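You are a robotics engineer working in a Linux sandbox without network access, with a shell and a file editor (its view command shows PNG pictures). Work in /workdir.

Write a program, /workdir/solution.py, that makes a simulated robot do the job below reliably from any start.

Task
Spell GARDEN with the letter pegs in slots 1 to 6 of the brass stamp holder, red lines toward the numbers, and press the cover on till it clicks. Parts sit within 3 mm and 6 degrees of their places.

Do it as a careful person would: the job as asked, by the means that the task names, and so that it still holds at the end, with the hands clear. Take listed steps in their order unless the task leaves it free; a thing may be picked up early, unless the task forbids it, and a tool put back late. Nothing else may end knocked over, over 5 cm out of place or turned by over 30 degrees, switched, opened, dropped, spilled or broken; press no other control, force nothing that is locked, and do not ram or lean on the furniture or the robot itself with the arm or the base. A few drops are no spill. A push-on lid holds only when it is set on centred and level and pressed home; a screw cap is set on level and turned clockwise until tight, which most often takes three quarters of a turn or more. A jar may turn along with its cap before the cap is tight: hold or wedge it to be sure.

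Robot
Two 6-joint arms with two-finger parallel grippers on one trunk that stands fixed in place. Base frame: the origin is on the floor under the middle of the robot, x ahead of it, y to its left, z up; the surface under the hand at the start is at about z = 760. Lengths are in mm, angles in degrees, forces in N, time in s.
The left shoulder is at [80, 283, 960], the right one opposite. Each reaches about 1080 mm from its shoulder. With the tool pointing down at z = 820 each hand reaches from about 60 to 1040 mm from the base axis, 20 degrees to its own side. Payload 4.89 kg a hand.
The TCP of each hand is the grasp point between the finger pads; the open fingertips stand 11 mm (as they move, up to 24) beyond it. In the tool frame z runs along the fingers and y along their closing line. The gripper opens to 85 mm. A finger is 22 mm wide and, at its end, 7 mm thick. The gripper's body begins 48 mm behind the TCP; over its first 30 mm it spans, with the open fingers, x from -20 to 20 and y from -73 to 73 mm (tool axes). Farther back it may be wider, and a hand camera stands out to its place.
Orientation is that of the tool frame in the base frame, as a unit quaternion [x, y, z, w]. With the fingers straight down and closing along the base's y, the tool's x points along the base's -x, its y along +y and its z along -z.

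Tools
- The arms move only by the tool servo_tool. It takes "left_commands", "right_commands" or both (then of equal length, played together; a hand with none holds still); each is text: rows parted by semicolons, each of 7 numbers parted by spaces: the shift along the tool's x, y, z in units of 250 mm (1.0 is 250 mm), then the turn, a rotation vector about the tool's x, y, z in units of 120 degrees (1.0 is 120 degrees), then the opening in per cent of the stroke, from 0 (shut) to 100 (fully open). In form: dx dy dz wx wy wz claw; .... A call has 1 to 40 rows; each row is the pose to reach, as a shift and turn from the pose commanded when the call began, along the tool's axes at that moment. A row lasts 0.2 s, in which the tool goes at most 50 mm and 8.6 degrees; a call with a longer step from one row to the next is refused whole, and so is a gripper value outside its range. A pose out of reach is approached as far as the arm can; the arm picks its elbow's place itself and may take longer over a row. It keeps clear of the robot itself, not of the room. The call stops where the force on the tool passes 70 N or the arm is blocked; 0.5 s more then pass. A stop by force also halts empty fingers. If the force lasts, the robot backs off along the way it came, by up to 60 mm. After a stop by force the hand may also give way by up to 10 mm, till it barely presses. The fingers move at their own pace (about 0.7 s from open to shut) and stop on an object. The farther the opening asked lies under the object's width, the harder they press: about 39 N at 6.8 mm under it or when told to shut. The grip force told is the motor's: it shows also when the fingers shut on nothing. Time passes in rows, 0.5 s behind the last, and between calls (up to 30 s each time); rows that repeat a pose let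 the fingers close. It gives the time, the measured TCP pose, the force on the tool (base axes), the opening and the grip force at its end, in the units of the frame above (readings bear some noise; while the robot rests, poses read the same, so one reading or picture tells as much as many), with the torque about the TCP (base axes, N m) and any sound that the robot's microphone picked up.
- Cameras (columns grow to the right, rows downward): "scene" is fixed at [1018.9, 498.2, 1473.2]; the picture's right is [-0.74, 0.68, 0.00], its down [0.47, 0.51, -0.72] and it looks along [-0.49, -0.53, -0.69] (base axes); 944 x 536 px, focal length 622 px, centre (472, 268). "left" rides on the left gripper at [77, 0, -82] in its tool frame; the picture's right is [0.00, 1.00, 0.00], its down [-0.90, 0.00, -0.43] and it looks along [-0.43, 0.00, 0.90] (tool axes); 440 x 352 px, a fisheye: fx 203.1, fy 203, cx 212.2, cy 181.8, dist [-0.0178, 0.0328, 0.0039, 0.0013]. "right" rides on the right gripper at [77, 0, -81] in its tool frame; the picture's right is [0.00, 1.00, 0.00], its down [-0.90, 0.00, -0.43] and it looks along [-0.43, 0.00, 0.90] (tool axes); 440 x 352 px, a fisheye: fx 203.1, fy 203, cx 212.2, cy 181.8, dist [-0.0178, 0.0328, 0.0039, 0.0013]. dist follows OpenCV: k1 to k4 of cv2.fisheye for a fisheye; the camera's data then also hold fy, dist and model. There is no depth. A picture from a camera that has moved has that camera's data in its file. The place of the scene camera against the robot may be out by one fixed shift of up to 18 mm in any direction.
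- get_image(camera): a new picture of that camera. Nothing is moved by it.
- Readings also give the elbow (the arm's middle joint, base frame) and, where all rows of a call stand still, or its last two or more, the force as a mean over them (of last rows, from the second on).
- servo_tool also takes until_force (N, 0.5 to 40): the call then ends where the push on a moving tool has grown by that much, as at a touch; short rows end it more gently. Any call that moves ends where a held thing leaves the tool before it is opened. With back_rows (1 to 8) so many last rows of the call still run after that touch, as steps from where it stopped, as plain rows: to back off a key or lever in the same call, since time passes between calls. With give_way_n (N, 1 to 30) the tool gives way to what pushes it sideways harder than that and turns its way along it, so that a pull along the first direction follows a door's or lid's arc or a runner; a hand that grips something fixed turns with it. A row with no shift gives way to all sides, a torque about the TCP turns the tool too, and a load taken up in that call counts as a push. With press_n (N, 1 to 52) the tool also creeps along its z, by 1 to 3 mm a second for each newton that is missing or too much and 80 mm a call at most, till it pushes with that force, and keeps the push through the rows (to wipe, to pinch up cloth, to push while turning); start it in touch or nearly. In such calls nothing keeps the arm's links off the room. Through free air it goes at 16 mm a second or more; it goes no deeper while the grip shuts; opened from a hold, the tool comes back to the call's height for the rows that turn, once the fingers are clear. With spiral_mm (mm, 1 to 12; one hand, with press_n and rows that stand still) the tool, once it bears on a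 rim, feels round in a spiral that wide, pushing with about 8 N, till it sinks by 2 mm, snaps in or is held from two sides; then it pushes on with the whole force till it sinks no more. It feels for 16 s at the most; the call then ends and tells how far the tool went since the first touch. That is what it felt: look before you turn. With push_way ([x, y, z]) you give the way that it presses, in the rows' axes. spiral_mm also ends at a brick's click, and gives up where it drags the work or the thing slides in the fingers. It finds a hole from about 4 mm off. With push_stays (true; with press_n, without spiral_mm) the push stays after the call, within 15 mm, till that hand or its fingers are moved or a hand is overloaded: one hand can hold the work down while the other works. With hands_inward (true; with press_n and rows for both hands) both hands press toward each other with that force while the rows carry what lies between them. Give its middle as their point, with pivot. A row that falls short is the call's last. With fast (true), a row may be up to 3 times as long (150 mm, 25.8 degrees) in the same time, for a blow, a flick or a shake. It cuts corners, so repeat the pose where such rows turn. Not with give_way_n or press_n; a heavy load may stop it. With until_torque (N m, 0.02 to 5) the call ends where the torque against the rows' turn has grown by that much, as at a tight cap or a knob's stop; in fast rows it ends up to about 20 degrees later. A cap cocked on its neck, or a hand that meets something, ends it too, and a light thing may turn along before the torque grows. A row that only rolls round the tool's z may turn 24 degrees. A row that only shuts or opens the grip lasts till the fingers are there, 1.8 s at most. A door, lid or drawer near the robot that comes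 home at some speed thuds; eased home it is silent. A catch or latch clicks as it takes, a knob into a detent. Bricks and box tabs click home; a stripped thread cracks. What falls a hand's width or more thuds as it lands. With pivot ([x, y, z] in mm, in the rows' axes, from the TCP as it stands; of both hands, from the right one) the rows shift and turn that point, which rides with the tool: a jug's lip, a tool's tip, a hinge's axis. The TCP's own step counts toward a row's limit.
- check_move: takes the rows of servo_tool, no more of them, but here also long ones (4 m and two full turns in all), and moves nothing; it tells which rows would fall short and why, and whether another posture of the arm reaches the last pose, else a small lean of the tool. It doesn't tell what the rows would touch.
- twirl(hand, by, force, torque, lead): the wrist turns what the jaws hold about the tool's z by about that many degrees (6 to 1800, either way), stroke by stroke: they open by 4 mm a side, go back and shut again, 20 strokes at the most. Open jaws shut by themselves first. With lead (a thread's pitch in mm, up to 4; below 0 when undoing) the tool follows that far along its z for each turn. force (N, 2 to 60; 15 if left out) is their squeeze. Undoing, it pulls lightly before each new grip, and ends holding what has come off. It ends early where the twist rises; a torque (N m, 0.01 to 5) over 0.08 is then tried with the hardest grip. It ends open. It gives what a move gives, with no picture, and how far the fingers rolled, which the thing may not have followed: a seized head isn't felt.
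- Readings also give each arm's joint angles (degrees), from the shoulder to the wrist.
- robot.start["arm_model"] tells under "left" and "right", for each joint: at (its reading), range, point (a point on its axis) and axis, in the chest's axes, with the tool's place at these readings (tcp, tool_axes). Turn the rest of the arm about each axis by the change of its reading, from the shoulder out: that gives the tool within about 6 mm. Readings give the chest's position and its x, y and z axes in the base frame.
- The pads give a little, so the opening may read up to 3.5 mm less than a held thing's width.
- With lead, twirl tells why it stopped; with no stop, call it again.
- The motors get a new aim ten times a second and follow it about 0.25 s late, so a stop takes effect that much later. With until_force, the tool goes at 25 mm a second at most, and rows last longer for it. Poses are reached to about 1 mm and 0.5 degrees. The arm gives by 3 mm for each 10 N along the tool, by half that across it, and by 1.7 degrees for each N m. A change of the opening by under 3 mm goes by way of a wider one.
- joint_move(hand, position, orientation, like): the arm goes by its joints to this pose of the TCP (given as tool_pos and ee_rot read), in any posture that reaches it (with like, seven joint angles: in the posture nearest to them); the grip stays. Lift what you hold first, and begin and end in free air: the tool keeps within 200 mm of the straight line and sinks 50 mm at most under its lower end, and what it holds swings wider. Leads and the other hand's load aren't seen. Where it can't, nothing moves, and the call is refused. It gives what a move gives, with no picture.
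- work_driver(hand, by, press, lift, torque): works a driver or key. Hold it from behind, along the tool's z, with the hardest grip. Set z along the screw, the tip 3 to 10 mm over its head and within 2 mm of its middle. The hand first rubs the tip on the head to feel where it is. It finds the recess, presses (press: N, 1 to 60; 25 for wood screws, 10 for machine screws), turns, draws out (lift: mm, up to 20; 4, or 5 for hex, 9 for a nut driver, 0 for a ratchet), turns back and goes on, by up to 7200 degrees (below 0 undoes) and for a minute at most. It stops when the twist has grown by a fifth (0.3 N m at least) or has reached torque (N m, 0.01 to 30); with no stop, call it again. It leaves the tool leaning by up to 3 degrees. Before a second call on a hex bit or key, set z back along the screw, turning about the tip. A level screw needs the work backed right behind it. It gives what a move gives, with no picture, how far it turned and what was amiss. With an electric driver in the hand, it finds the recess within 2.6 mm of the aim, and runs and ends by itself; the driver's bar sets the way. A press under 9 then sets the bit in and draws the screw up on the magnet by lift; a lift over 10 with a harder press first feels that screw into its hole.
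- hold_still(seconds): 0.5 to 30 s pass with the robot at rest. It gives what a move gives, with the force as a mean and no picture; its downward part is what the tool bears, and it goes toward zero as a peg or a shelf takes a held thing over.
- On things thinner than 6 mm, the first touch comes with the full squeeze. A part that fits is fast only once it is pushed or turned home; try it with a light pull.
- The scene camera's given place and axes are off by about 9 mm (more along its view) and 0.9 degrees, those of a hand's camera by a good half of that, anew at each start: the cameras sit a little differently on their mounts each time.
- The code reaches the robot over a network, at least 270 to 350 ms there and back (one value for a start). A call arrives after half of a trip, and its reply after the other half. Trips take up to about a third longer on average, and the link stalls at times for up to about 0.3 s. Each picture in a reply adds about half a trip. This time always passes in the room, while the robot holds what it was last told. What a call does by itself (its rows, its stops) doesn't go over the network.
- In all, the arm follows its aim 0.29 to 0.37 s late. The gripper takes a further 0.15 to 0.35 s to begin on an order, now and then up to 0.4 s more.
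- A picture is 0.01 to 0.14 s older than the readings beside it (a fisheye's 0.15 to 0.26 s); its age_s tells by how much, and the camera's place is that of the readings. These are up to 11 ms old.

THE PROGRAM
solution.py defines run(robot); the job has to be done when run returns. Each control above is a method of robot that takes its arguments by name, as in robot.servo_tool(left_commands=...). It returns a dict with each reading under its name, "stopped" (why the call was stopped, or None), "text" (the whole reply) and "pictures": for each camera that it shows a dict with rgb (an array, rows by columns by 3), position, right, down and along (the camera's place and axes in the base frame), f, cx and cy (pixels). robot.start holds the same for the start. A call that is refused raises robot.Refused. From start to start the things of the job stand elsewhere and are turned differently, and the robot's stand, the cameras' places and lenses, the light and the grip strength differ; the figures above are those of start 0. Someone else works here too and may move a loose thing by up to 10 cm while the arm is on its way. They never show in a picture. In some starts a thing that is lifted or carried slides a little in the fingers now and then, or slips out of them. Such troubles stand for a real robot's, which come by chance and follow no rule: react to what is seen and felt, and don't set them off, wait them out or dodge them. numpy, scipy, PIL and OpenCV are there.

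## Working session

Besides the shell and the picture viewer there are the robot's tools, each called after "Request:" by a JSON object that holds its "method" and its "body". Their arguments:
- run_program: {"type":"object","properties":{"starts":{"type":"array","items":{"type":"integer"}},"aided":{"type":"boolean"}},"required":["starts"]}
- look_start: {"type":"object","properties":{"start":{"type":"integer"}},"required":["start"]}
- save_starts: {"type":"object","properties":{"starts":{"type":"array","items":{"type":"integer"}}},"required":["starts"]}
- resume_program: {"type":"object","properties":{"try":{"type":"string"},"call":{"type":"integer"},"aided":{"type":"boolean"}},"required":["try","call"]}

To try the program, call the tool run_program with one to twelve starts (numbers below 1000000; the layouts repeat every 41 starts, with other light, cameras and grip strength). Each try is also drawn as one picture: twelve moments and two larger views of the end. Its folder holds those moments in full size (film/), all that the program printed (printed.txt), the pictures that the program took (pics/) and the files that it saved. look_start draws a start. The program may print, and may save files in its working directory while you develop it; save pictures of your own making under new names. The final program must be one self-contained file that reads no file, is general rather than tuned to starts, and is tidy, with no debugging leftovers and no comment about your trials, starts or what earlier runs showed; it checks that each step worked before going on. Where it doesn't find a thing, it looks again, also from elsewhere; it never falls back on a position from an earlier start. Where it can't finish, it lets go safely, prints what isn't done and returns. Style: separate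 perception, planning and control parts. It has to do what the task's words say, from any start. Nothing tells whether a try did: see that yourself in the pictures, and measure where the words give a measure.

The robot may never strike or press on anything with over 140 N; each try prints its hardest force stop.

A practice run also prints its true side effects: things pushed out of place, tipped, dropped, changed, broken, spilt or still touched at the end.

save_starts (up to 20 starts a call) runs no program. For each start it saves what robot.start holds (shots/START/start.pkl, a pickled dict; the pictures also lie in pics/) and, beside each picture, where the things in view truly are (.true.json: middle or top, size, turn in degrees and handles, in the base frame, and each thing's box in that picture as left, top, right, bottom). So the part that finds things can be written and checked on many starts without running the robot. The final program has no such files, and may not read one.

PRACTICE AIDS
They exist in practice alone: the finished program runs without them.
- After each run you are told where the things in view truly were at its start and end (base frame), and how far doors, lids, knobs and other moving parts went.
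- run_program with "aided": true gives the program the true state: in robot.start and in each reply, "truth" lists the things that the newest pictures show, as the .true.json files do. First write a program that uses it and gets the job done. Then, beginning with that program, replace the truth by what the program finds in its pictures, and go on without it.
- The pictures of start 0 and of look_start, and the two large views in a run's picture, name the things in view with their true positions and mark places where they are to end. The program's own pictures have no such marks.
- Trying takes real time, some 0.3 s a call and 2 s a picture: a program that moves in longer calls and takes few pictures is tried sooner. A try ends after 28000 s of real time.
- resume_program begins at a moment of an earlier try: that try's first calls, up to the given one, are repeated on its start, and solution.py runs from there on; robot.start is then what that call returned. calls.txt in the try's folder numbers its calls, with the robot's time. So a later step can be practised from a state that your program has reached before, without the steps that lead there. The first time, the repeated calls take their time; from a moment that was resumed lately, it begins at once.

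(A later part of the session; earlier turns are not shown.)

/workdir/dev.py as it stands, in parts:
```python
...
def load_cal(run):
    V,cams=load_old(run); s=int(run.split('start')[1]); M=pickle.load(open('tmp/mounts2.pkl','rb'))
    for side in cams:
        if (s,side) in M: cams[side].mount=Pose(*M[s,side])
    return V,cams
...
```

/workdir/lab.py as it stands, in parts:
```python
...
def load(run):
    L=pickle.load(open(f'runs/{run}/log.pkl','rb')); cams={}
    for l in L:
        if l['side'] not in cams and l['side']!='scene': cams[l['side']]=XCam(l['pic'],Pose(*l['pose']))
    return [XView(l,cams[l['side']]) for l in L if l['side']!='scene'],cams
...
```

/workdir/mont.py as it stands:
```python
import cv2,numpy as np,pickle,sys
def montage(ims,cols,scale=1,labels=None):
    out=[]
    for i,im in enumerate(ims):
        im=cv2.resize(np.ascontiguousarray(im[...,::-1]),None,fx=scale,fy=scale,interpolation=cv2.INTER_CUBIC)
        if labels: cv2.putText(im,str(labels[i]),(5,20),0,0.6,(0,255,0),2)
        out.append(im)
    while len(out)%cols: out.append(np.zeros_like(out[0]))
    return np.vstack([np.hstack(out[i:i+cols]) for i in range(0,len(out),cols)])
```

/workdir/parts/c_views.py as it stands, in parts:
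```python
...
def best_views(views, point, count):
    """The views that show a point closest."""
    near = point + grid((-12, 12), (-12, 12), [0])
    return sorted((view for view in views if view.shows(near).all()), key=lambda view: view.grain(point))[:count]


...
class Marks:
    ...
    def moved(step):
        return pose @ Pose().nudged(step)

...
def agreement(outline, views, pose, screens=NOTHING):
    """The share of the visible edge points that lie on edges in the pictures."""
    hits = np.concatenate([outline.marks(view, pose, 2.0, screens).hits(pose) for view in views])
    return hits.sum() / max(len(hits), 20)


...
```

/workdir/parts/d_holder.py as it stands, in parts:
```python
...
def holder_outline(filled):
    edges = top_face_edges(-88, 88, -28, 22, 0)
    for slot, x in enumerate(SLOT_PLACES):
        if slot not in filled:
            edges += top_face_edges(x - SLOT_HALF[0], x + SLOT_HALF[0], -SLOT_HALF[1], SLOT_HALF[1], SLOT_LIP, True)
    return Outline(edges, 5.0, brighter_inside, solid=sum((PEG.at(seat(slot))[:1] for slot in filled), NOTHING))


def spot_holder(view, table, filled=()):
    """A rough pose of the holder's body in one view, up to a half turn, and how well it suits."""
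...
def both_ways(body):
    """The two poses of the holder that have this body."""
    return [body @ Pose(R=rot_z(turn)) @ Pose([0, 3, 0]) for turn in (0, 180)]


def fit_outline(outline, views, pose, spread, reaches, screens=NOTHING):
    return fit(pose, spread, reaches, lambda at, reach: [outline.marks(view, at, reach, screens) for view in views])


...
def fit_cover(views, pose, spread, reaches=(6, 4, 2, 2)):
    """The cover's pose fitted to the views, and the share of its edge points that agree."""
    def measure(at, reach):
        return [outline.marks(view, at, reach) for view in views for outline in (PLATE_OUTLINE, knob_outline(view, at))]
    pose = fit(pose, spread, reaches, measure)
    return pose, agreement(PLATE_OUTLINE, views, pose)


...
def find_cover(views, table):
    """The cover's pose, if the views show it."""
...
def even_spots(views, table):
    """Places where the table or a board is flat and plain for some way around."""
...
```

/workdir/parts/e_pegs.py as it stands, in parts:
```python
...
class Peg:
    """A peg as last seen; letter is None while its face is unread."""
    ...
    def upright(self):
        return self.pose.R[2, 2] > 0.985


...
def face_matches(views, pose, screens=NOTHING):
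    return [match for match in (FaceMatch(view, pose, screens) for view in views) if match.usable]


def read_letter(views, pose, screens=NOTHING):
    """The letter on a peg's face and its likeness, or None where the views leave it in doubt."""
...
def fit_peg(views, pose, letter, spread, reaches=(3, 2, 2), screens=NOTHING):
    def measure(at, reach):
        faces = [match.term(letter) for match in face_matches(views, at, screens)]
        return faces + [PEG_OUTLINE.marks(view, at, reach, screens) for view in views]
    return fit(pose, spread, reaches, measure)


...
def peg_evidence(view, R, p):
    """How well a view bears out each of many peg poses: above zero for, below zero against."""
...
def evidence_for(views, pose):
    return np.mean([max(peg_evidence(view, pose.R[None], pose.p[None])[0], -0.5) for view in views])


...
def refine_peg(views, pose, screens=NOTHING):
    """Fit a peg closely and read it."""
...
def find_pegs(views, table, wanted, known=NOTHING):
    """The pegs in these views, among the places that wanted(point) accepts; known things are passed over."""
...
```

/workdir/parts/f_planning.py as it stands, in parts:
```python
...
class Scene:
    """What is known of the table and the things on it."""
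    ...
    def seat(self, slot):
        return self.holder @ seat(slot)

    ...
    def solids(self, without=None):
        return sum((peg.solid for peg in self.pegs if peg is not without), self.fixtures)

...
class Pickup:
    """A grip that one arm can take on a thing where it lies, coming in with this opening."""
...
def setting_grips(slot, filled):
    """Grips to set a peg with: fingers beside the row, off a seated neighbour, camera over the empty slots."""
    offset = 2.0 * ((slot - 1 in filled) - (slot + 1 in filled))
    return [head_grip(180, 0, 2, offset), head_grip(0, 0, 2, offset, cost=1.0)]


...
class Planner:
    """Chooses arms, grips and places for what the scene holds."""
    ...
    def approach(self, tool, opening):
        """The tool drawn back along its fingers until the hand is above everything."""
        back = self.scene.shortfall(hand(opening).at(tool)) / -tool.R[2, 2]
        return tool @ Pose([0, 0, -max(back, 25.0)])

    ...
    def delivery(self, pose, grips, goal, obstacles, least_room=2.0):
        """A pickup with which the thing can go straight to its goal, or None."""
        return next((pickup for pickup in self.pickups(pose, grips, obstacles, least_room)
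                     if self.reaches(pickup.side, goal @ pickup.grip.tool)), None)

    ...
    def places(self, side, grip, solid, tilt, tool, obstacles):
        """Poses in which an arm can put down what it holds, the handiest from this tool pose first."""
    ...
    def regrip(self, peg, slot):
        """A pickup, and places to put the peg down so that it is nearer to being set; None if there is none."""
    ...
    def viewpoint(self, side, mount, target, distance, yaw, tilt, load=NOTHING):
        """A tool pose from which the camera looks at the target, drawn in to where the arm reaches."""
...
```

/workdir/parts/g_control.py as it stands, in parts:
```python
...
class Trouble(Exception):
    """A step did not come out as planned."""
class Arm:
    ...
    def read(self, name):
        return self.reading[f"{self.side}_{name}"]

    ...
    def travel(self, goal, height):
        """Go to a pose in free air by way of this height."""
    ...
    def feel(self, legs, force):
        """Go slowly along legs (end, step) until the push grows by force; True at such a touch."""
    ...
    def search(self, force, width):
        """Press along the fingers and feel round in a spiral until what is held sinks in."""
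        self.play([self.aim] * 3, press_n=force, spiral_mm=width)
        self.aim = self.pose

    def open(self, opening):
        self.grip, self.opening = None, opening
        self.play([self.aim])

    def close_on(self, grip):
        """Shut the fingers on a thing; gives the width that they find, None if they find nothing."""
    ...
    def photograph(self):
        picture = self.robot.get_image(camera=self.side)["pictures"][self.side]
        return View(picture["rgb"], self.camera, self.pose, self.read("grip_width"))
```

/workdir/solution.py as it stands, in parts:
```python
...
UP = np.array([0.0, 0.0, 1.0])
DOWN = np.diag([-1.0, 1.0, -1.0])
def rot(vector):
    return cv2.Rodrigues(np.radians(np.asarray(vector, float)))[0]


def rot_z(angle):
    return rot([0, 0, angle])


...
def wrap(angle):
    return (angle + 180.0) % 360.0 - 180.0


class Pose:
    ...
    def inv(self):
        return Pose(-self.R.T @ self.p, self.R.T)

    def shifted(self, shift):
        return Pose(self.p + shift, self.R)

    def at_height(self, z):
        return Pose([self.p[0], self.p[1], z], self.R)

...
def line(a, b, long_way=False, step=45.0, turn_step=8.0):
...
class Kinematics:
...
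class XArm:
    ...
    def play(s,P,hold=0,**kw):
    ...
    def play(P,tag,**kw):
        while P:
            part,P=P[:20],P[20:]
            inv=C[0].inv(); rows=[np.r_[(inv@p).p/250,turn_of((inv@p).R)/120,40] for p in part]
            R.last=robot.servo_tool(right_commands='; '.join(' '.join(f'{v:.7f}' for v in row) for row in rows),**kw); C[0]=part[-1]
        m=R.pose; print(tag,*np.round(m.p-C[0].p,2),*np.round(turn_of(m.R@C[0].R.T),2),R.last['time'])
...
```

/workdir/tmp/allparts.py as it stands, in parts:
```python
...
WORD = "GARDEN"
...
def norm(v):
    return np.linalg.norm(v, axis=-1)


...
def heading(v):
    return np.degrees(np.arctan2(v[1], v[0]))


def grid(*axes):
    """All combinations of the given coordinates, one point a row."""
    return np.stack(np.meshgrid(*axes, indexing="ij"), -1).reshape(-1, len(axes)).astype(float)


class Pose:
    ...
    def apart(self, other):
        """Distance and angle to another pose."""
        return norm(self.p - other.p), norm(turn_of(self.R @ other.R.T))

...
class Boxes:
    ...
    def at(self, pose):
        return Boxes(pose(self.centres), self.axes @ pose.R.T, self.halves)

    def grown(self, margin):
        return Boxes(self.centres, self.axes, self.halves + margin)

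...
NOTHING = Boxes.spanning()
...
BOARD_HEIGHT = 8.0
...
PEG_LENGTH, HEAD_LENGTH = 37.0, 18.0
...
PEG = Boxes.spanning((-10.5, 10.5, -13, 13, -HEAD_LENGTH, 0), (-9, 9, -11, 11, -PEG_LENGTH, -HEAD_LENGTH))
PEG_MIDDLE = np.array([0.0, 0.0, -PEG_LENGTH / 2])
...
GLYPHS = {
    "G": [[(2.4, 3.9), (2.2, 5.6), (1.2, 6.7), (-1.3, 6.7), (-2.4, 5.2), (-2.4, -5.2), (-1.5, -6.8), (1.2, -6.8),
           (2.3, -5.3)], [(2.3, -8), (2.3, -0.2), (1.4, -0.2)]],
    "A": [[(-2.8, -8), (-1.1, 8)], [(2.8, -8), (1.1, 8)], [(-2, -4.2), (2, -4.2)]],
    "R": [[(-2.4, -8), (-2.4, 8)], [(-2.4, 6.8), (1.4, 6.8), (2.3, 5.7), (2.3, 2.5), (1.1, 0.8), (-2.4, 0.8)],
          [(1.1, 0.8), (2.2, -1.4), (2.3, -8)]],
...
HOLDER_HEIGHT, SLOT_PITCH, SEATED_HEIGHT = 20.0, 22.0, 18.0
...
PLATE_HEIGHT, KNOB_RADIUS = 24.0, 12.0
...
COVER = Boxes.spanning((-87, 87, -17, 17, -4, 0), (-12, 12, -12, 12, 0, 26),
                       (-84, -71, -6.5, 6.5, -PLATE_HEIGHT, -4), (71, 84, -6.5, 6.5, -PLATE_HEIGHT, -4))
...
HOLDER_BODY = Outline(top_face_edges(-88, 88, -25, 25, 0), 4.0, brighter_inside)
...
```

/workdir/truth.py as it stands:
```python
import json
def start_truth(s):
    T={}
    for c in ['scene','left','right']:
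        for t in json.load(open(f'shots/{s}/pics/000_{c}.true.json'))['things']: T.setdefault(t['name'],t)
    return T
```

```bash
cd /workdir && cat >> parts/e_pegs.py <<'E'


def confirm_peg(view, peg, screens=NOTHING):
    """The peg fitted anew to one close view, or None if it is no longer there."""
    if peg.upright:
        seen = refine_peg([view], peg.pose, screens)
        return seen if seen.letter and norm(seen.middle - peg.middle) < 8 else None
    pose = fit_peg([view], peg.pose, peg.letter, [1, 1, 1, 2, 2, 2], screens=screens)
    evidence = evidence_for([view], pose)
    return Peg(pose, peg.letter, peg.likeness, evidence, peg.examined) if evidence > 0.4 else None


def find_held_peg(view, expected, letter):
    """The pose of a peg held across its y, which may have slid or turned between the pads; None if unclear."""
    slides = [Pose([x, 0, z], rot([0, turn, 0])) for x, z, turn in grid(*[np.arange(-7.5, 8, 1.5)] * 2, range(-24, 25, 6))]
    poses = [expected @ slide for slide in slides]
    best = peg_evidence(view, [pose.R for pose in poses], [pose.p for pose in poses]).argmax()
    for start, spread in ((expected, [1.5, 0.7, 0.5, 0.7, 1.5, 1]), (poses[best], [3, 0.7, 3, 0.7, 6, 1])):
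        pose = fit_peg([view], start, letter, spread)
        if read_letter([view], pose)[0] == letter and evidence_for([view], pose) > evidence_for([view], poses[best]) - 0.25:
            return pose
    return None


def letters_seated(views, holder, filled):
    """For each filled slot: how like its letter the face at its seat is; None where no view shows it."""
    likeness = {}
    for slot in filled:
        pose = holder @ seat(slot)
        alike = [match.likeness(pose)[list(GLYPHS).index(WORD[slot])] for match in face_matches(views, pose)]
        likeness[slot] = max(alike, default=None)
    return likeness


def track_holder(view, holder, filled, screens=NOTHING):
    """The holder's pose fitted anew to one view, or None if it has left its place."""
    outline = holder_outline(filled)
    pose = fit_outline(outline, [view], holder, [3, 3, 0, 0, 0, 2], (5, 3, 2, 2), screens)
    here, *others = (agreement(outline, [view], pose @ Pose([SLOT_PITCH * k, 0, 0]), screens) for k in (0, -1, 1, -2, 2))
    return pose if here > max(0.55, *others) else None


def find_holder(view, table, filled):
    """The holder's pose, if this view shows it."""
    body, score = spot_holder(view, table, filled)
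    outline, rated = holder_outline(filled), []
    body = fit_outline(HOLDER_BODY, [view], body, [6, 6, 2 if filled else 8, 0, 0, 3], (10, 6, 3, 2))
    for pose in both_ways(body):
        pose = fit_outline(outline, [view], pose, [1, 1, 1, 0, 0, 1], (2, 2))
        letters = [value for value in letters_seated([view], pose, filled).values() if value is not None]
        rated.append((agreement(outline, [view], pose) + sum(letters) / len(WORD), agreement(outline, [view], pose), pose))
    _, share, pose = max(rated, key=lambda entry: entry[0])
    return pose.at_height(table + HOLDER_HEIGHT) if score > 0.25 and share > 0.6 else None
E
cat > parts/h_job.py <<'E'


class Arms:
    """Both arms. One works at a time, while the other waits at its own side."""

    def __init__(self, robot, scene):
        self.scene = scene
        self.by_side = {side: Arm(robot, side) for side in ("left", "right")}
        self.parked = set()

    def __iter__(self):
        return iter(self.by_side.values())

    def __getitem__(self, side):
        return self.by_side[side]

    def nearest(self, point):
        """The arm that holds something, else the one nearer to the point."""
        return min(self, key=lambda arm: (not arm.grip, norm(point - arm.kinematics.base)))

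    def park(self, arm):
        if arm not in self.parked:
            base = arm.kinematics.base
            place = [base[0] + 440, base[1] + 110 * np.sign(base[1]), self.scene.table + 220]
            arm.travel(Pose(place, DOWN), self.scene.table + TRAVEL_HEIGHT)
            self.parked.add(arm)

    def go(self, arm, goal, opening=FULL_OPENING):
        for other in self:
            if other is not arm:
                self.park(other)
        self.parked.discard(arm)
        if not arm.grip:
            arm.opening = opening
        arm.travel(goal, self.scene.table + TRAVEL_HEIGHT)


# ======================================================================================
# Looking about
# ======================================================================================

OVERVIEW = 255.0
STATIONS = {"left": [(805, 60), (615, 60), (615, 250), (805, 250), (805, 440), (615, 440)],
            "right": [(805, -130), (615, -130), (615, -340), (805, -340)]}
OTHER_STATIONS = {"left": [(700, -20), (560, 150), (850, 150), (700, 350), (560, 540), (780, 560)],
                  "right": [(560, -40), (850, -40), (700, -240), (560, -460), (800, -460)]}
CALIBRATION_VIEWS = [(215, 0, 0), (160, 0, 25), (190, 0, -20), (150, -80, 0), (150, 80, 0)]  # distance, yaw, tilt


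def in_working_area(point):
    return 420 < point[0] < 930 and abs(point[1]) < 660


class Lookout:
    """Takes the hands' cameras about and keeps the scene up to date."""

    def __init__(self, arms, scene, planner):
        self.arms, self.scene, self.planner = arms, scene, planner

    def look(self, arm, target, sights):
        """Views of a point from those sights (distance, yaw, tilt) that the arm can take."""
        views = []
        for sight in sights:
            tool = self.planner.viewpoint(arm.side, arm.camera.mount, target, *sight)
            if tool:
                tool = tool.at_height(max(tool.p[2], self.scene.table + TRAVEL_HEIGHT)) if arm.grip else tool
                self.arms.go(arm, tool)
                views.append(arm.photograph())
        return views

    def overviews(self, arm, places):
        """Views from above of one place after the other, each taken when it is asked for."""
        for x, y in places:
            yield from self.look(arm, np.array([x, y, self.scene.table]), [(OVERVIEW, 0, 0)])

    def find_holder(self, arm):
        scene = self.scene
        x, y = scene.holder.p[:2] if scene.holder else (670, 40)
        around = [(x, y), (x + 20, y + 110), (x + 20, y - 110), (x - 90, y), (x + 110, y)]
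        for view in self.overviews(arm, around + STATIONS[arm.side] + OTHER_STATIONS[arm.side]):
            holder = find_holder(view, scene.table, scene.filled)
            if holder:
                scene.holder = holder
                return
        raise Trouble("the holder is not to be seen")

    def follow_holder(self, arm, view, screens=NOTHING):
        """Refit the holder to a view; if it has been moved, find it again and give False."""
        holder = track_holder(view, self.scene.holder, self.scene.filled, screens)
        if holder:
            self.scene.holder = holder
        else:
            self.find_holder(arm)
        return holder is not None

    def calibrate(self, arm):
        """Measure how the camera sits on the hand, from views all round the empty holder."""
        scene = self.scene
        for attempt in range(4):
            if attempt or not scene.holder:
                self.find_holder(arm)
            sights = [(distance + 10 * attempt, yaw + 12 * attempt, tilt) for distance, yaw, tilt in CALIBRATION_VIEWS]
            views = self.look(arm, scene.holder.p, sights)
            bodies = [spot_holder(view, scene.table)[0] for view in views]
            middle = np.median([body.p for body in bodies], 0)
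            pairs = [(view, body) for view, body in zip(views, bodies) if norm(body.p - middle) < 20]
            if len(pairs) >= 4:
                holder, share = calibrate(arm.camera, *zip(*pairs), scene.table)
                if share > 0.75 - 0.05 * attempt:
                    scene.holder, scene.table = holder, holder.p[2] - HOLDER_HEIGHT
                    return
                arm.camera.mount = arm.camera.given_mount
        raise Trouble(f"the {arm.side} camera could not be calibrated")

    def first_survey(self):
        views = []
        for arm in self.arms:
            self.calibrate(arm)
            views += self.overviews(arm, STATIONS[arm.side])
        self.note_all(views)

    def survey(self, stations):
        self.note_all([view for arm in self.arms for view in self.overviews(arm, stations[arm.side])])

    def note_all(self, views):
        self.scene.cover = find_cover(views, self.scene.table) or self.scene.cover
        self.scene.spots = even_spots(views, self.scene.table)
        self.note_pegs(views, in_working_area)

    def note_pegs(self, views, wanted):
        """Enter the pegs that the views show, and drop those that they speak against."""
        found = find_pegs(views, self.scene.table, wanted, self.scene.fixtures)
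        letters, kept = {peg.letter for peg in found} - {None}, []
        for old in self.scene.pegs:
            twin = next((peg for peg in found if norm(peg.middle - old.middle) < 18), None)
            seen = best_views(views, old.middle, 2)
            if twin:
                twin.letter = twin.letter or (None if old.letter in letters else old.letter)
            elif old.letter not in letters and not (wanted(old.middle) and seen and evidence_for(seen, old.pose) < 0.3):
                kept.append(old)
        self.scene.pegs = kept + found

    def search_around(self, point):
        """Look over the neighbourhood of a point afresh."""
        x, y = point[:2]
        arm = self.arms.nearest(point)
        views = list(self.overviews(arm, [(x - 10, y - 60), (x + 110, y), (x - 10, y + 60)]))
        holder = next(filter(None, (find_holder(view, self.scene.table, self.scene.filled) for view in views)), None)
        self.scene.holder = holder or self.scene.holder
        self.note_pegs(views, lambda place: in_working_area(place) and norm((place - point)[:2]) < 170)
        return views

    def examine(self, peg):
        """Look at a peg closely, from the side of its letter if it lies."""
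        face, middle = peg.pose.R[:, 2], peg.middle
        yaw = heading(-face) if abs(face[2]) < 0.9 else 0.0
        arm = self.arms.nearest(middle)
        views = self.look(arm, middle, [(165, yaw - 35, -15), (150, yaw, 25), (165, yaw + 35, -15)])
        if len(views) < 2:
            views += self.look(arm, middle, [(160, -60, 0), (160, 60, 0)])
        self.note_pegs(views, lambda place: norm((place - middle)[:2]) < 75)
        for other in self.scene.pegs:
            other.examined |= norm(other.middle - middle) < 25

    def candidate(self, letter):
        """The peg with this letter, else a fallen one whose letter is hidden; examined if it isn't upright."""
        scene = self.scene
        for stations in (None, OTHER_STATIONS, STATIONS):
            if stations:
                self.survey(stations)
            for _ in range(12):
                peg = scene.peg(letter)
                if peg and (peg.upright or peg.examined):
                    return peg
                doubtful = [other for other in scene.pegs if not other.examined and (stations or not other.letter)]
                peg = peg or min(doubtful, key=lambda other: other.likeness, default=None)
                if not peg:
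                    break
                self.examine(peg)
            hidden = [peg for peg in scene.pegs if not peg.letter and not peg.upright]
            if hidden:
                return max(hidden, key=lambda peg: peg.evidence)
        raise Trouble(f"the peg {letter} is not to be seen")

    def examine_cover(self):
        """Look at the cover closely from both sides, searching for it if it isn't where it was."""
        scene = self.scene
        for stations in (None, None, OTHER_STATIONS, STATIONS, None):
            if stations:
                self.survey(stations)
            if scene.cover:
                yaw = wrap(2 * scene.cover.yaw + 180) / 2
                sights = [(165, yaw - 50, 0), (185, yaw, -20), (165, yaw + 50, 0)]
                views = self.look(self.arms.nearest(scene.cover.p), scene.cover.p, sights)
                pose, share = fit_cover(views, scene.cover, [3, 3, 3, 0, 3, 2])
                if share > 0.45:
                    scene.cover = pose
                    return
                place, scene.cover = scene.cover.p, None
                scene.cover = find_cover(self.search_around(place), scene.table)
        raise Trouble("the cover is not to be seen")


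# ======================================================================================
# The job
# ======================================================================================

SHANK_LENGTH = PEG_LENGTH - HEAD_LENGTH
COVER_SEAT = Pose([0, 0, PLATE_HEIGHT])
PIN_HEIGHT = 15.0


class Job:
    """Sets the six pegs and then the cover, checking each step and taking it up again if it failed."""

    def __init__(self, robot):
        self.scene = Scene()
        self.arms = Arms(robot, self.scene)
        self.planner = Planner(self.scene, {arm.side: arm.kinematics for arm in self.arms})
        self.lookout = Lookout(self.arms, self.scene, self.planner)
        self.covered = False

    def do(self):
        if not self.persist(self.lookout.first_survey, tries=2):
            return
        for _ in range(3):
            for slot in range(len(WORD)):
                if slot not in self.scene.filled:
                    self.persist(self.set_letter, slot)
            if self.persist(self.proofread) and len(self.scene.filled) == len(WORD):
                self.covered = self.persist(self.set_cover)
                return

    def persist(self, step, *arguments, tries=5):
        """Run a step until it works; False if it never does."""
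        for _ in range(tries):
            try:
                step(*arguments)
                return True
            except Trouble as trouble:
                print(f"{step.__name__}: {trouble}")
                self.let_go()
        return False

    def let_go(self):
        """Put down whatever a hand holds, on the nearest free place."""
        for arm in self.arms:
            if arm.grip:
                try:
                    self.put_down(arm, self.planner.places(arm.side, arm.grip, arm.load, arm.tilt, arm.pose, self.scene.solids()))
                except Trouble as trouble:
                    print(f"let_go: {trouble}")

    def finish(self):
        self.let_go()
        for arm in self.arms:
            self.persist(self.arms.park, arm, tries=2)
        undone = [f"{letter} is not in slot {slot + 1}" for slot, letter in enumerate(WORD) if slot not in self.scene.filled]
        undone += [] if self.covered else ["the cover is not on"]
        print("Not done: " + "; ".join(undone) if undone else f"{WORD} is set and the cover has clicked on.")

    # ---- Taking and putting down

    def take(self, arm, tool, grip):
        """Go in along the fingers to this pose and close on the thing there."""
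        entry = arm.aim
        above = tool @ Pose([0, 0, (tool.inv() @ entry).p[2] + 4])
        arm.feel([(above, 4.0), (tool @ Pose([0, 0, -4]), 4.0), (tool, 2.0)], force=4)
        opening = arm.opening
        if norm(arm.pose.p - tool.p) > 5:
            problem = "a finger met something"
        elif not arm.close_on(grip):
            problem = "the fingers closed on nothing"
        else:
            return
        self.planner.failed.append(tool)
        self.release(arm, opening)
        raise Trouble(problem)

    def release(self, arm, opening):
        """Open the fingers and draw them back until they are clear."""
        arm.open(opening)
        arm.play(line(arm.aim, self.planner.approach(arm.aim, opening), 10.0))

    def put_down(self, arm, places):
        """Lower what the hand holds onto the first of these places that is free; gives its pose there."""
        grip = arm.grip
        for place in itertools.islice(places, 4):
            tool = place @ grip.tool
            self.arms.go(arm, tool.shifted(SAFE_HEIGHT * UP))
            arm.feel([(tool.shifted((BOARD_HEIGHT + 3) * UP), 5.0), (tool.shifted(-5 * UP), 1.5)], force=3)
            if arm.pose.p[2] < tool.p[2] + BOARD_HEIGHT + 6:
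                rest = arm.pose @ grip.tool.inv()
                self.release(arm, grip.width + 10)
                return rest
            self.scene.spots = [spot for spot in self.scene.spots if norm((spot - place.p)[:2]) > 45]
        raise Trouble("there is no free place to put something down")

    # ---- The pegs

    def set_letter(self, slot):
        scene, letter = self.scene, WORD[slot]
        for _ in range(10):
            peg = self.lookout.candidate(letter)
            grips, obstacles = setting_grips(slot, scene.filled), scene.solids(peg)
            pickup = peg.upright and self.planner.delivery(peg.pose, grips, scene.seat(slot), obstacles)
            if pickup:
                self.insert(self.pick_peg(peg, pickup), slot)
                return
            plan = self.planner.regrip(peg, slot)
            if not plan:
                peg.examined = False
                self.lookout.search_around(peg.middle)
                raise Trouble("a peg lies where no hand can take it")
            self.note_put_down(self.put_down(self.pick_peg(peg, plan[0]), plan[1]), peg.letter)
        raise Trouble(f"the peg {letter} does not come to stand")

    def note_put_down(self, pose, letter):
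        peg = Peg(pose, letter)
        self.scene.pegs.append(peg)

    def pick_peg(self, peg, pickup):
        """Take a last look at a peg and grip it; gives the arm that holds it."""
        arm, scene = self.arms[pickup.side], self.scene
        self.arms.go(arm, self.planner.approach(peg.pose @ pickup.grip.tool, pickup.opening), pickup.opening)
        seen = confirm_peg(arm.photograph(), peg, scene.solids(peg))
        try:
            if not seen or seen.letter != peg.letter or seen.pose.apart(peg.pose)[1] > 25:
                raise Trouble("the peg is not as it was seen")
            self.take(arm, seen.pose @ pickup.grip.tool, pickup.grip)
        except Trouble:
            self.lookout.search_around(peg.middle)
            raise
        scene.pegs.remove(peg)
        arm.grip.tool = seen.pose.inv() @ arm.pose
        return arm

    def sight_peg(self, arm, slot):
        """Measure the held peg and the holder in one picture; False if the holder had been moved."""
        view = arm.photograph()
        pose = find_held_peg(view, arm.pose @ arm.grip.tool.inv(), WORD[slot])
        if not pose:
            raise Trouble("the peg sits badly in the fingers")
        arm.grip.tool = pose.inv() @ arm.pose
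        return self.lookout.follow_holder(arm, view, PEG.at(pose).grown(1.0))

    def insert(self, arm, slot):
        scene = self.scene

        def raised(height):
            return scene.seat(slot).shifted(height * UP) @ arm.grip.tool

        for _ in range(4):
            self.arms.go(arm, raised(SHANK_LENGTH + SAFE_HEIGHT - HOLDER_HEIGHT))
            if self.sight_peg(arm, slot):
                arm.feel([(raised(SHANK_LENGTH + 26), 4.0), (raised(SHANK_LENGTH + 4), 4.0)], force=4)
                if self.sight_peg(arm, slot):
                    break
        else:
            raise Trouble("the holder does not stay in sight")
        for attempt in range(3):
            arm.feel([(raised(SHANK_LENGTH + 2), 1.5), (raised(SHANK_LENGTH - 5), 1.5), (raised(-4), 3.0)], force=8)
            short = arm.pose.p[2] - raised(0).p[2]
            if short > SHANK_LENGTH - 6 and attempt:
                arm.search(force=10, width=3)
                short = arm.pose.p[2] - raised(0).p[2]
            if short < SHANK_LENGTH - 6:
                break
            arm.feel([(raised(SHANK_LENGTH + 4), 3.0)], force=8)
            if not self.sight_peg(arm, slot):
                raise Trouble("the holder was moved")
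        else:
            raise Trouble("the peg does not enter its slot")
        self.release(arm, arm.grip.width + 8)
        self.check_seated(arm, slot)

    def check_seated(self, arm, slot):
        scene, view = self.scene, arm.photograph()
        filled = tuple(sorted(scene.filled + (slot,)))
        holder = track_holder(view, scene.holder, filled) or scene.holder
        peg = refine_peg([view], holder @ seat(slot))
        if peg.letter != WORD[slot] or np.any(np.array(peg.pose.apart(holder @ seat(slot))) > [2.5, 5.0]):
            self.lookout.search_around(holder.p)
            raise Trouble("the peg is not down in its slot")
        scene.holder, scene.filled = holder, filled

    def proofread(self):
        """Read the word in the holder; a slot that doesn't show its letter counts as empty again."""
        scene = self.scene
        arm = self.arms.nearest(scene.cover.p if scene.cover else scene.holder.p)
        yaw = wrap(2 * scene.holder.yaw + 180) / 2
        views = self.lookout.look(arm, scene.holder.p, [(160, yaw, 15)])
        if not views or not self.lookout.follow_holder(arm, views[0]):
            raise Trouble("the holder was moved")
        likeness = letters_seated(views, scene.holder, scene.filled)
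        scene.filled = tuple(slot for slot in scene.filled if likeness[slot] is None or likeness[slot] > 0.7)

    # ---- The cover

    def set_cover(self):
        scene = self.scene
        self.lookout.examine_cover()
        cover, scene.cover = scene.cover, None
        try:
            obstacles = scene.solids()
        finally:
            scene.cover = cover
        options = [(self.planner.delivery(cover, KNOB_GRIPS, goal, obstacles, -1.0), goal)
                   for goal in (scene.holder @ COVER_SEAT @ Pose(R=rot_z(turn)) for turn in (0, 180))]
        options = [(pickup, goal) for pickup, goal in options if pickup]
        if not options:
            raise Trouble("no arm reaches both the cover and the holder")
        pickup, goal = min(options, key=lambda option: abs(wrap(option[1].yaw - cover.yaw)))
        self.press_on(self.pick_cover(pickup), scene.holder.inv() @ goal)

    def pick_cover(self, pickup):
        arm, scene = self.arms[pickup.side], self.scene
        opening = pickup.opening + 4
        self.arms.go(arm, self.planner.approach(scene.cover @ pickup.grip.tool, opening), opening)
        cover, share = fit_cover([arm.photograph()], scene.cover, [1, 1, 0.5, 0, 0.5, 1], (3, 2, 2))
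        if share < 0.4:
            raise Trouble("the cover is not as it was seen")
        self.take(arm, cover @ pickup.grip.tool, pickup.grip)
        scene.cover, arm.grip.tool = None, cover.inv() @ arm.pose
        return arm

    def sight_cover(self, arm):
        """Measure the held cover and the holder in one picture; False if the holder had been moved."""
        view = arm.photograph()
        pose, share = fit_cover([view], arm.pose @ arm.grip.tool.inv(), [1, 1.5, 1, 0, 1.5, 4])
        if share < 0.5:
            raise Trouble("the cover sits badly in the fingers")
        arm.grip.tool = pose.inv() @ arm.pose
        return self.lookout.follow_holder(arm, view, COVER.at(pose).grown(1.0))

    def press_on(self, arm, cover_seat):
        scene = self.scene

        def raised(height):
            return (scene.holder @ cover_seat).shifted(height * UP) @ arm.grip.tool

        for _ in range(4):
            self.arms.go(arm, raised(SAFE_HEIGHT - HOLDER_HEIGHT))
            if self.sight_cover(arm):
                arm.feel([(raised(PIN_HEIGHT + 20), 3.0), (raised(PIN_HEIGHT + 4), 3.0)], force=4)
                if self.sight_cover(arm):
                    break
        else:
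            raise Trouble("the holder does not stay in sight")
        arm.sounds.clear()
        for attempt in range(3):
            arm.feel([(raised(PIN_HEIGHT + 2), 1.5), (raised(PIN_HEIGHT - 5), 1.5), (raised(-3), 2.0)], force=6)
            if arm.pose.p[2] - raised(0).p[2] < 5:
                break
            arm.feel([(raised(PIN_HEIGHT + 4), 3.0)], force=8)
            if not self.sight_cover(arm):
                raise Trouble("the holder was moved")
        else:
            raise Trouble("the cover does not find its pins")
        arm.feel([(raised(-9), 1.5)], force=15)
        clicked = any("snap" in sound or "click" in sound for sound in arm.sounds)
        self.release(arm, arm.grip.width + 16)
        scene.cover = scene.holder @ cover_seat
        if not clicked:
            raise Trouble("the cover did not click")


def run(robot):
    job = Job(robot)
    try:
        job.do()
    finally:
        job.finish()
E
cat > debug_tail.py <<'E'


# ---------------------------------------------------------------- development logging
import pickle as _pickle, time as _time, builtins as _builtins, traceback as _tb, functools as _ft, re as _re
np.set_printoptions(precision=2, suppress=True, linewidth=200)
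_LOG = dict(views=[], calls=[], start=None); _STATE = dict(t=0.0, truth={}, depth=0, job=None)
def note(*a):
    with open("notes.txt", "a") as f: _builtins.print("%6.1f" % _STATE["t"], " " * _STATE["depth"], *a, file=f)
def print(*a):
    note("PRINT", *a); _builtins.print(*[str(x)[:150] for x in a])
def _fmt(x):
    if isinstance(x, Pose): return "<%s yaw %.1f z%s>" % (x.p, x.yaw, x.R[:, 2])
    if isinstance(x, Peg): return "Peg(%s mid %s yaw %.1f z%s like %.2f ev %.2f)" % (x.letter, x.middle, x.pose.yaw, x.pose.R[:, 2], x.likeness, x.evidence)
    if isinstance(x, Arm): return x.side
    if isinstance(x, View): return "view%s" % getattr(x, "n", "")
    if isinstance(x, Pickup): return "Pickup(%s w%.0f open %.0f cost %.1f %s)" % (x.side, x.grip.width, x.opening, x.cost, _fmt(x.grip.tool))
    if isinstance(x, (list, tuple)): return "[" + ("\n            " if x and isinstance(x[0], Peg) else " ").join(_fmt(y) for y in x) + "]"
    if isinstance(x, (float, np.floating)): return "%.2f" % x
    if isinstance(x, (int, str, bool, dict, type(None), np.ndarray, np.bool_)): return str(x)
    return "_"
def _trace(owner, name, args=True, brief=False):
    f = owner[name] if isinstance(owner, dict) else getattr(owner, name)
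    @_ft.wraps(f)
    def g(*a, **k):
        if not brief: note(">", name, _fmt([x for x in a if _fmt(x) != "_"]) if args else "")
        _STATE["depth"] += 1; t = _time.process_time()
        try: r = f(*a, **k)
        finally: _STATE["depth"] -= 1
        if brief or r is not None: note("<", name, _fmt(r), "cpu %.1f" % (_time.process_time() - t))
        return r
    if isinstance(owner, dict): owner[name] = g
    else: setattr(owner, name, g)
for _owner, _names in ((Job, "set_letter pick_peg insert check_seated proofread set_cover pick_cover press_on take put_down let_go"),
                       (Lookout, "find_holder calibrate survey search_around examine examine_cover candidate")):
    for _n in _names.split():
        if hasattr(_owner, _n): _trace(_owner, _n)
for _n in "calibrate find_pegs find_cover find_holder track_holder confirm_peg find_held_peg letters_seated".split():
    if _n in globals(): _trace(globals(), _n, brief=True)
_trace(Planner, "regrip", brief=True)
_photo = Arm.photograph
def _photograph(self):
    v = _photo(self); v.n = len(_LOG["views"]); job = _STATE["job"]; pic = _STATE["pic"]
    stack = [f.name for f in _tb.extract_stack() if f.name not in ("g", "_photograph")][-6:]
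    _LOG["views"].append(dict(side=self.side, pic=pic, pose=(v.tool.p, v.tool.R), width=v.opening, tag="/".join(stack), t=_STATE["t"],
                              mount=(self.camera.mount.p, self.camera.mount.R), truth=_STATE.get("seen"), filled=job.scene.filled,
                              holder=job.scene.holder and (job.scene.holder.p, job.scene.holder.R), grip=self.grip and (self.grip.tool.p, self.grip.tool.R)))
    note("view%d" % v.n, self.side, "/".join(stack[-3:]), v.tool.p)
    return v
Arm.photograph = _photograph
_play = Arm.play
def _logged_play(self, poses, **o):
    try: return _play(self, poses, **o)
    finally:
        r = self.reading; extra = [l[:110] for l in r["text"].split("\n") if not _re.match("left|right|chest|time", l)]
        if o or extra or len(poses) == 1:
            note("  .", self.side, len(poses), o, self.pose.p, "err", self.pose.p - poses[-1].p, "F", self.read("contact_force"), "M", self.read("moment"), "w", self.read("grip_width"), self.read("finger_force"), extra)
Arm.play = _logged_play
class _Proxy:
    def __init__(self, robot): self.robot, self.start, self.Refused = robot, robot.start, robot.Refused
    def __getattr__(self, name):
        def call(**k):
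            r = getattr(self.robot, name)(**k); _STATE["t"] = r.get("time") or _STATE["t"]
            _LOG["calls"].append((name, k, r))
            if name == "get_image": _STATE["pic"] = r["pictures"][k["camera"]]; _STATE["seen"] = r.get("truth")
            for t in r.get("truth") or []:
                old = _STATE["truth"].get(t["name"]); _STATE["truth"][t["name"]] = t
                if old and (norm(np.array(old["centre"]) - t["centre"]) > 1.5 or abs(wrap(old["yaw"] - t["yaw"])) > 1.5 or old["tilt"] != t["tilt"]):
                    note("    TRUE", t["name"], t["centre"], "yaw", t["yaw"], "tilt", t["tilt"], t["foot_top_z"])
            return r
        return call
_init = Job.__init__
def _job_init(self, robot): _init(self, robot); _STATE["job"] = self
Job.__init__ = _job_init
_run = run
def run(robot):
    _LOG["start"] = dict(robot.start); t0 = _time.time()
    try: _run(_Proxy(robot))
    except BaseException: note(_tb.format_exc()); raise
    finally:
        note("END real %.0f cpu %.0f" % (_time.time() - t0, _time.process_time()))
        if not getattr(robot, "replay", False): _pickle.dump(_LOG, open("log.pkl", "wb"))
E
cat > build.sh <<'E'
#!/bin/bash
# build.sh [final]
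cd /workdir; cat parts/[a-y]_*.py > solution.py; [ "$1" = final ] || cat debug_tail.py >> solution.py; python -m py_compile solution.py && wc -l solution.py
E
chmod +x build.sh; ./build.sh
cat > t16.py <<'E'
from dev import *
start=pickle.load(open('shots/0/start.pkl','rb')); K={s:Kinematics(start,s) for s in('left','right')}
for s in [0,13,22,36]:
    V,cams=load_cal(f'006_start{s}'); T=start_truth(s); W=[v for v in V if v.tag[0]=='s']
    sc=Scene(); h=T['stamp holder']; sc.holder=Pose(h['centre'],rot_z(h['yaw'])).at_height(780)@Pose([0,3,0]); sc.cover=find_cover(W,760); sc.spots=even_spots(W,760)
    sc.pegs=find_pegs(W,760,in_working_area,sc.fixtures); P=Planner(sc,K)
    print('start',s)
    for peg in sc.pegs:
        t=time.time(); slot=2
        d=peg.upright and P.delivery(peg.pose,setting_grips(slot,(0,1)),sc.seat(slot),sc.solids(peg))
        if d: print(' ',peg.letter,peg.middle,'direct',d.side,d.opening,'%.1f'%d.cost,'%.2fs'%(time.time()-t)); continue
        r=P.regrip(peg,slot)
        if not r: print(' ',peg.letter,peg.middle,'NO PLAN','%.2fs'%(time.time()-t)); continue
        pk,pl=r; g=next(pl); a=peg.pose@pk.grip.tool; b=g@pk.grip.tool
        print(' ',peg.letter,peg.middle,peg.pose.R[:,2],pk.side,pk.grip.width,pk.opening,'%.1f'%pk.cost,'pick z',a.R[:,2],'camup %.2f'%a.R[2,0],'->',g(PEG_MIDDLE),g.R[:,2],'z',b.R[:,2],'%.2fs'%(time.time()-t))
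E
python t16.py
```

```text
1873 solution.py
start 0
  D [645.84 323.4  784.93] direct left 38.0 2.0 0.02s
  T [670.38 269.45 784.09] direct left 38.0 3.2 0.02s
  S [737.66 244.92 784.83] direct left 38.0 2.4 0.02s
  E [627.09 158.59 784.76] direct left 38.0 2.1 0.02s
  B [ 611.82 -240.41  786.61] direct right 38.0 2.0 0.02s
  N [ 621.87 -197.98  786.07] direct right 33.0 3.6 0.02s
  None [731.28 103.67 769.72] [-0.5  -0.87 -0.01] left 26.0 38.0 2.6 pick z [ 0.05 -0.01 -1.  ] camup 0.01 -> [600.13  60.22 770.5 ] [-0.5  -0.86  0.  ] z [-0.  0. -1.] 0.39s
  None [ 640.91 -420.01  774.16] [ 0.01 -0.01 -1.  ] right 26.0 38.0 5.5 pick z [ 0.51 -0.06 -0.86] camup -0.51 -> [ 600.24 -380.02  774.93] [-0.96  0.09 -0.26] z [-0.7   0.06 -0.71] 0.66s
  None [828.05 206.51 770.33] [0.98 0.19 0.07] left 26.0 38.0 2.9 pick z [ 0.06  0.05 -1.  ] camup 0.07 -> [599.75  79.95 770.5 ] [0.98 0.19 0.  ] z [-0.  0. -1.] 0.36s
start 13
  S [685.96 319.1  785.78] [0. 0. 1.] left 21.0 33.0 2.2 pick z [ 0.  0. -1.] camup 0.00 -> [600.  240.  778.5] [0. 0. 1.] z [ 0.  0. -1.] 0.69s
  G [715.79 243.67 786.05] direct left 38.0 3.3 0.02s
  D [569.13 298.67 786.18] direct right 38.0 3.0 0.02s
  R [ 533.43 -108.1   786.78] direct right 38.0 1.9 0.02s
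  T [620.43 348.59 786.32] direct left 38.0 2.9 0.02s
  N [648.8  -92.66 786.45] direct right 38.0 2.3 0.02s
  B [ 568.51 -156.41  786.84] direct right 38.0 2.0 0.02s
  None [476.05 305.81 770.1 ] [-0.98  0.22  0.01] right 26.0 38.0 3.7 pick z [ 0.48 -0.11 -0.87] camup -0.49 -> [600.  180.  778.5] [ 0. -0.  1.] z [-0.64  0.59 -0.5 ] 0.31s
  None [555.36 471.18 770.5 ] [ 0.18  0.98 -0.04] left 26.0 38.0 3.1 pick z [-0.05 -0.54 -0.84] camup -0.53 -> [600.  240.  778.5] [-0.  0.  1.] z [ 0.57  0.65 -0.5 ] 0.31s
start 22
  B [ 624.41 -289.39  785.88] direct right 38.0 2.0 0.03s
  G [644.68 277.16 787.06] direct left 38.0 2.1 0.02s
  E [707.5  105.55 787.03] direct left 38.0 2.4 0.02s
  T [679.41 231.24 786.1 ] direct right 38.0 3.0 0.03s
  S [742.57 196.85 786.75] direct left 38.0 2.4 0.02s
  R [ 604.85 -339.14  787.32] direct right 38.0 1.9 0.02s
  None [ 533.69 -193.03  770.05] [-0.97  0.23 -0.07] right 26.0 38.0 3.9 pick z [ 0.52 -0.19 -0.83] camup -0.55 -> [ 600.  -140.   778.5] [ 0. -0.  1.] z [ 0.18  0.85 -0.5 ] 0.32s
  None [540.39 109.16 772.94] [-1.   -0.03  0.1 ] left 21.0 33.0 2.5 pick z [ 0.42 -0.04 -0.91] camup -0.41 -> [600.   60.  778.5] [0. 0. 1.] z [-0.04  0.87 -0.5 ] 0.40s
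  None [822.43 231.24 771.95] [ 0.98  0.2  -0.09] left 26.0 38.0 2.8 pick z [-0.08 -0.02 -1.  ] camup -0.09 -> [619.83 140.19 770.5 ] [ 0.66 -0.75  0.  ] z [ 0.  0. -1.] 0.42s
start 36
  E [696.34 164.91 778.17] direct left 38.0 2.3 0.02s
  S [706.22 320.31 786.51] direct left 38.0 2.2 0.02s
  T [642.74 354.22 786.61] direct left 38.0 3.0 0.02s
  D [636.32 262.11 786.57] direct left 38.0 2.0 0.03s
  G [712.68 377.3  785.77] direct left 38.0 2.2 0.02s
  B [ 573.95 -190.28  787.78] direct right 38.0 1.9 0.03s
  R [ 601.87 -276.41  787.43] direct right 38.0 1.9 0.03s
  A [567.81 360.46 786.44] direct left 38.0 1.8 0.02s
  N [623.27 -73.84 777.36] [-0.01  0.75  0.66] right 26.0 38.0 2.6 pick z [ 0.01  0.2  -0.98] camup 0.20 -> [ 600.  -120.   778.5] [-0.  0.  1.] z [-0.75  0.43 -0.5 ] 0.38s
```

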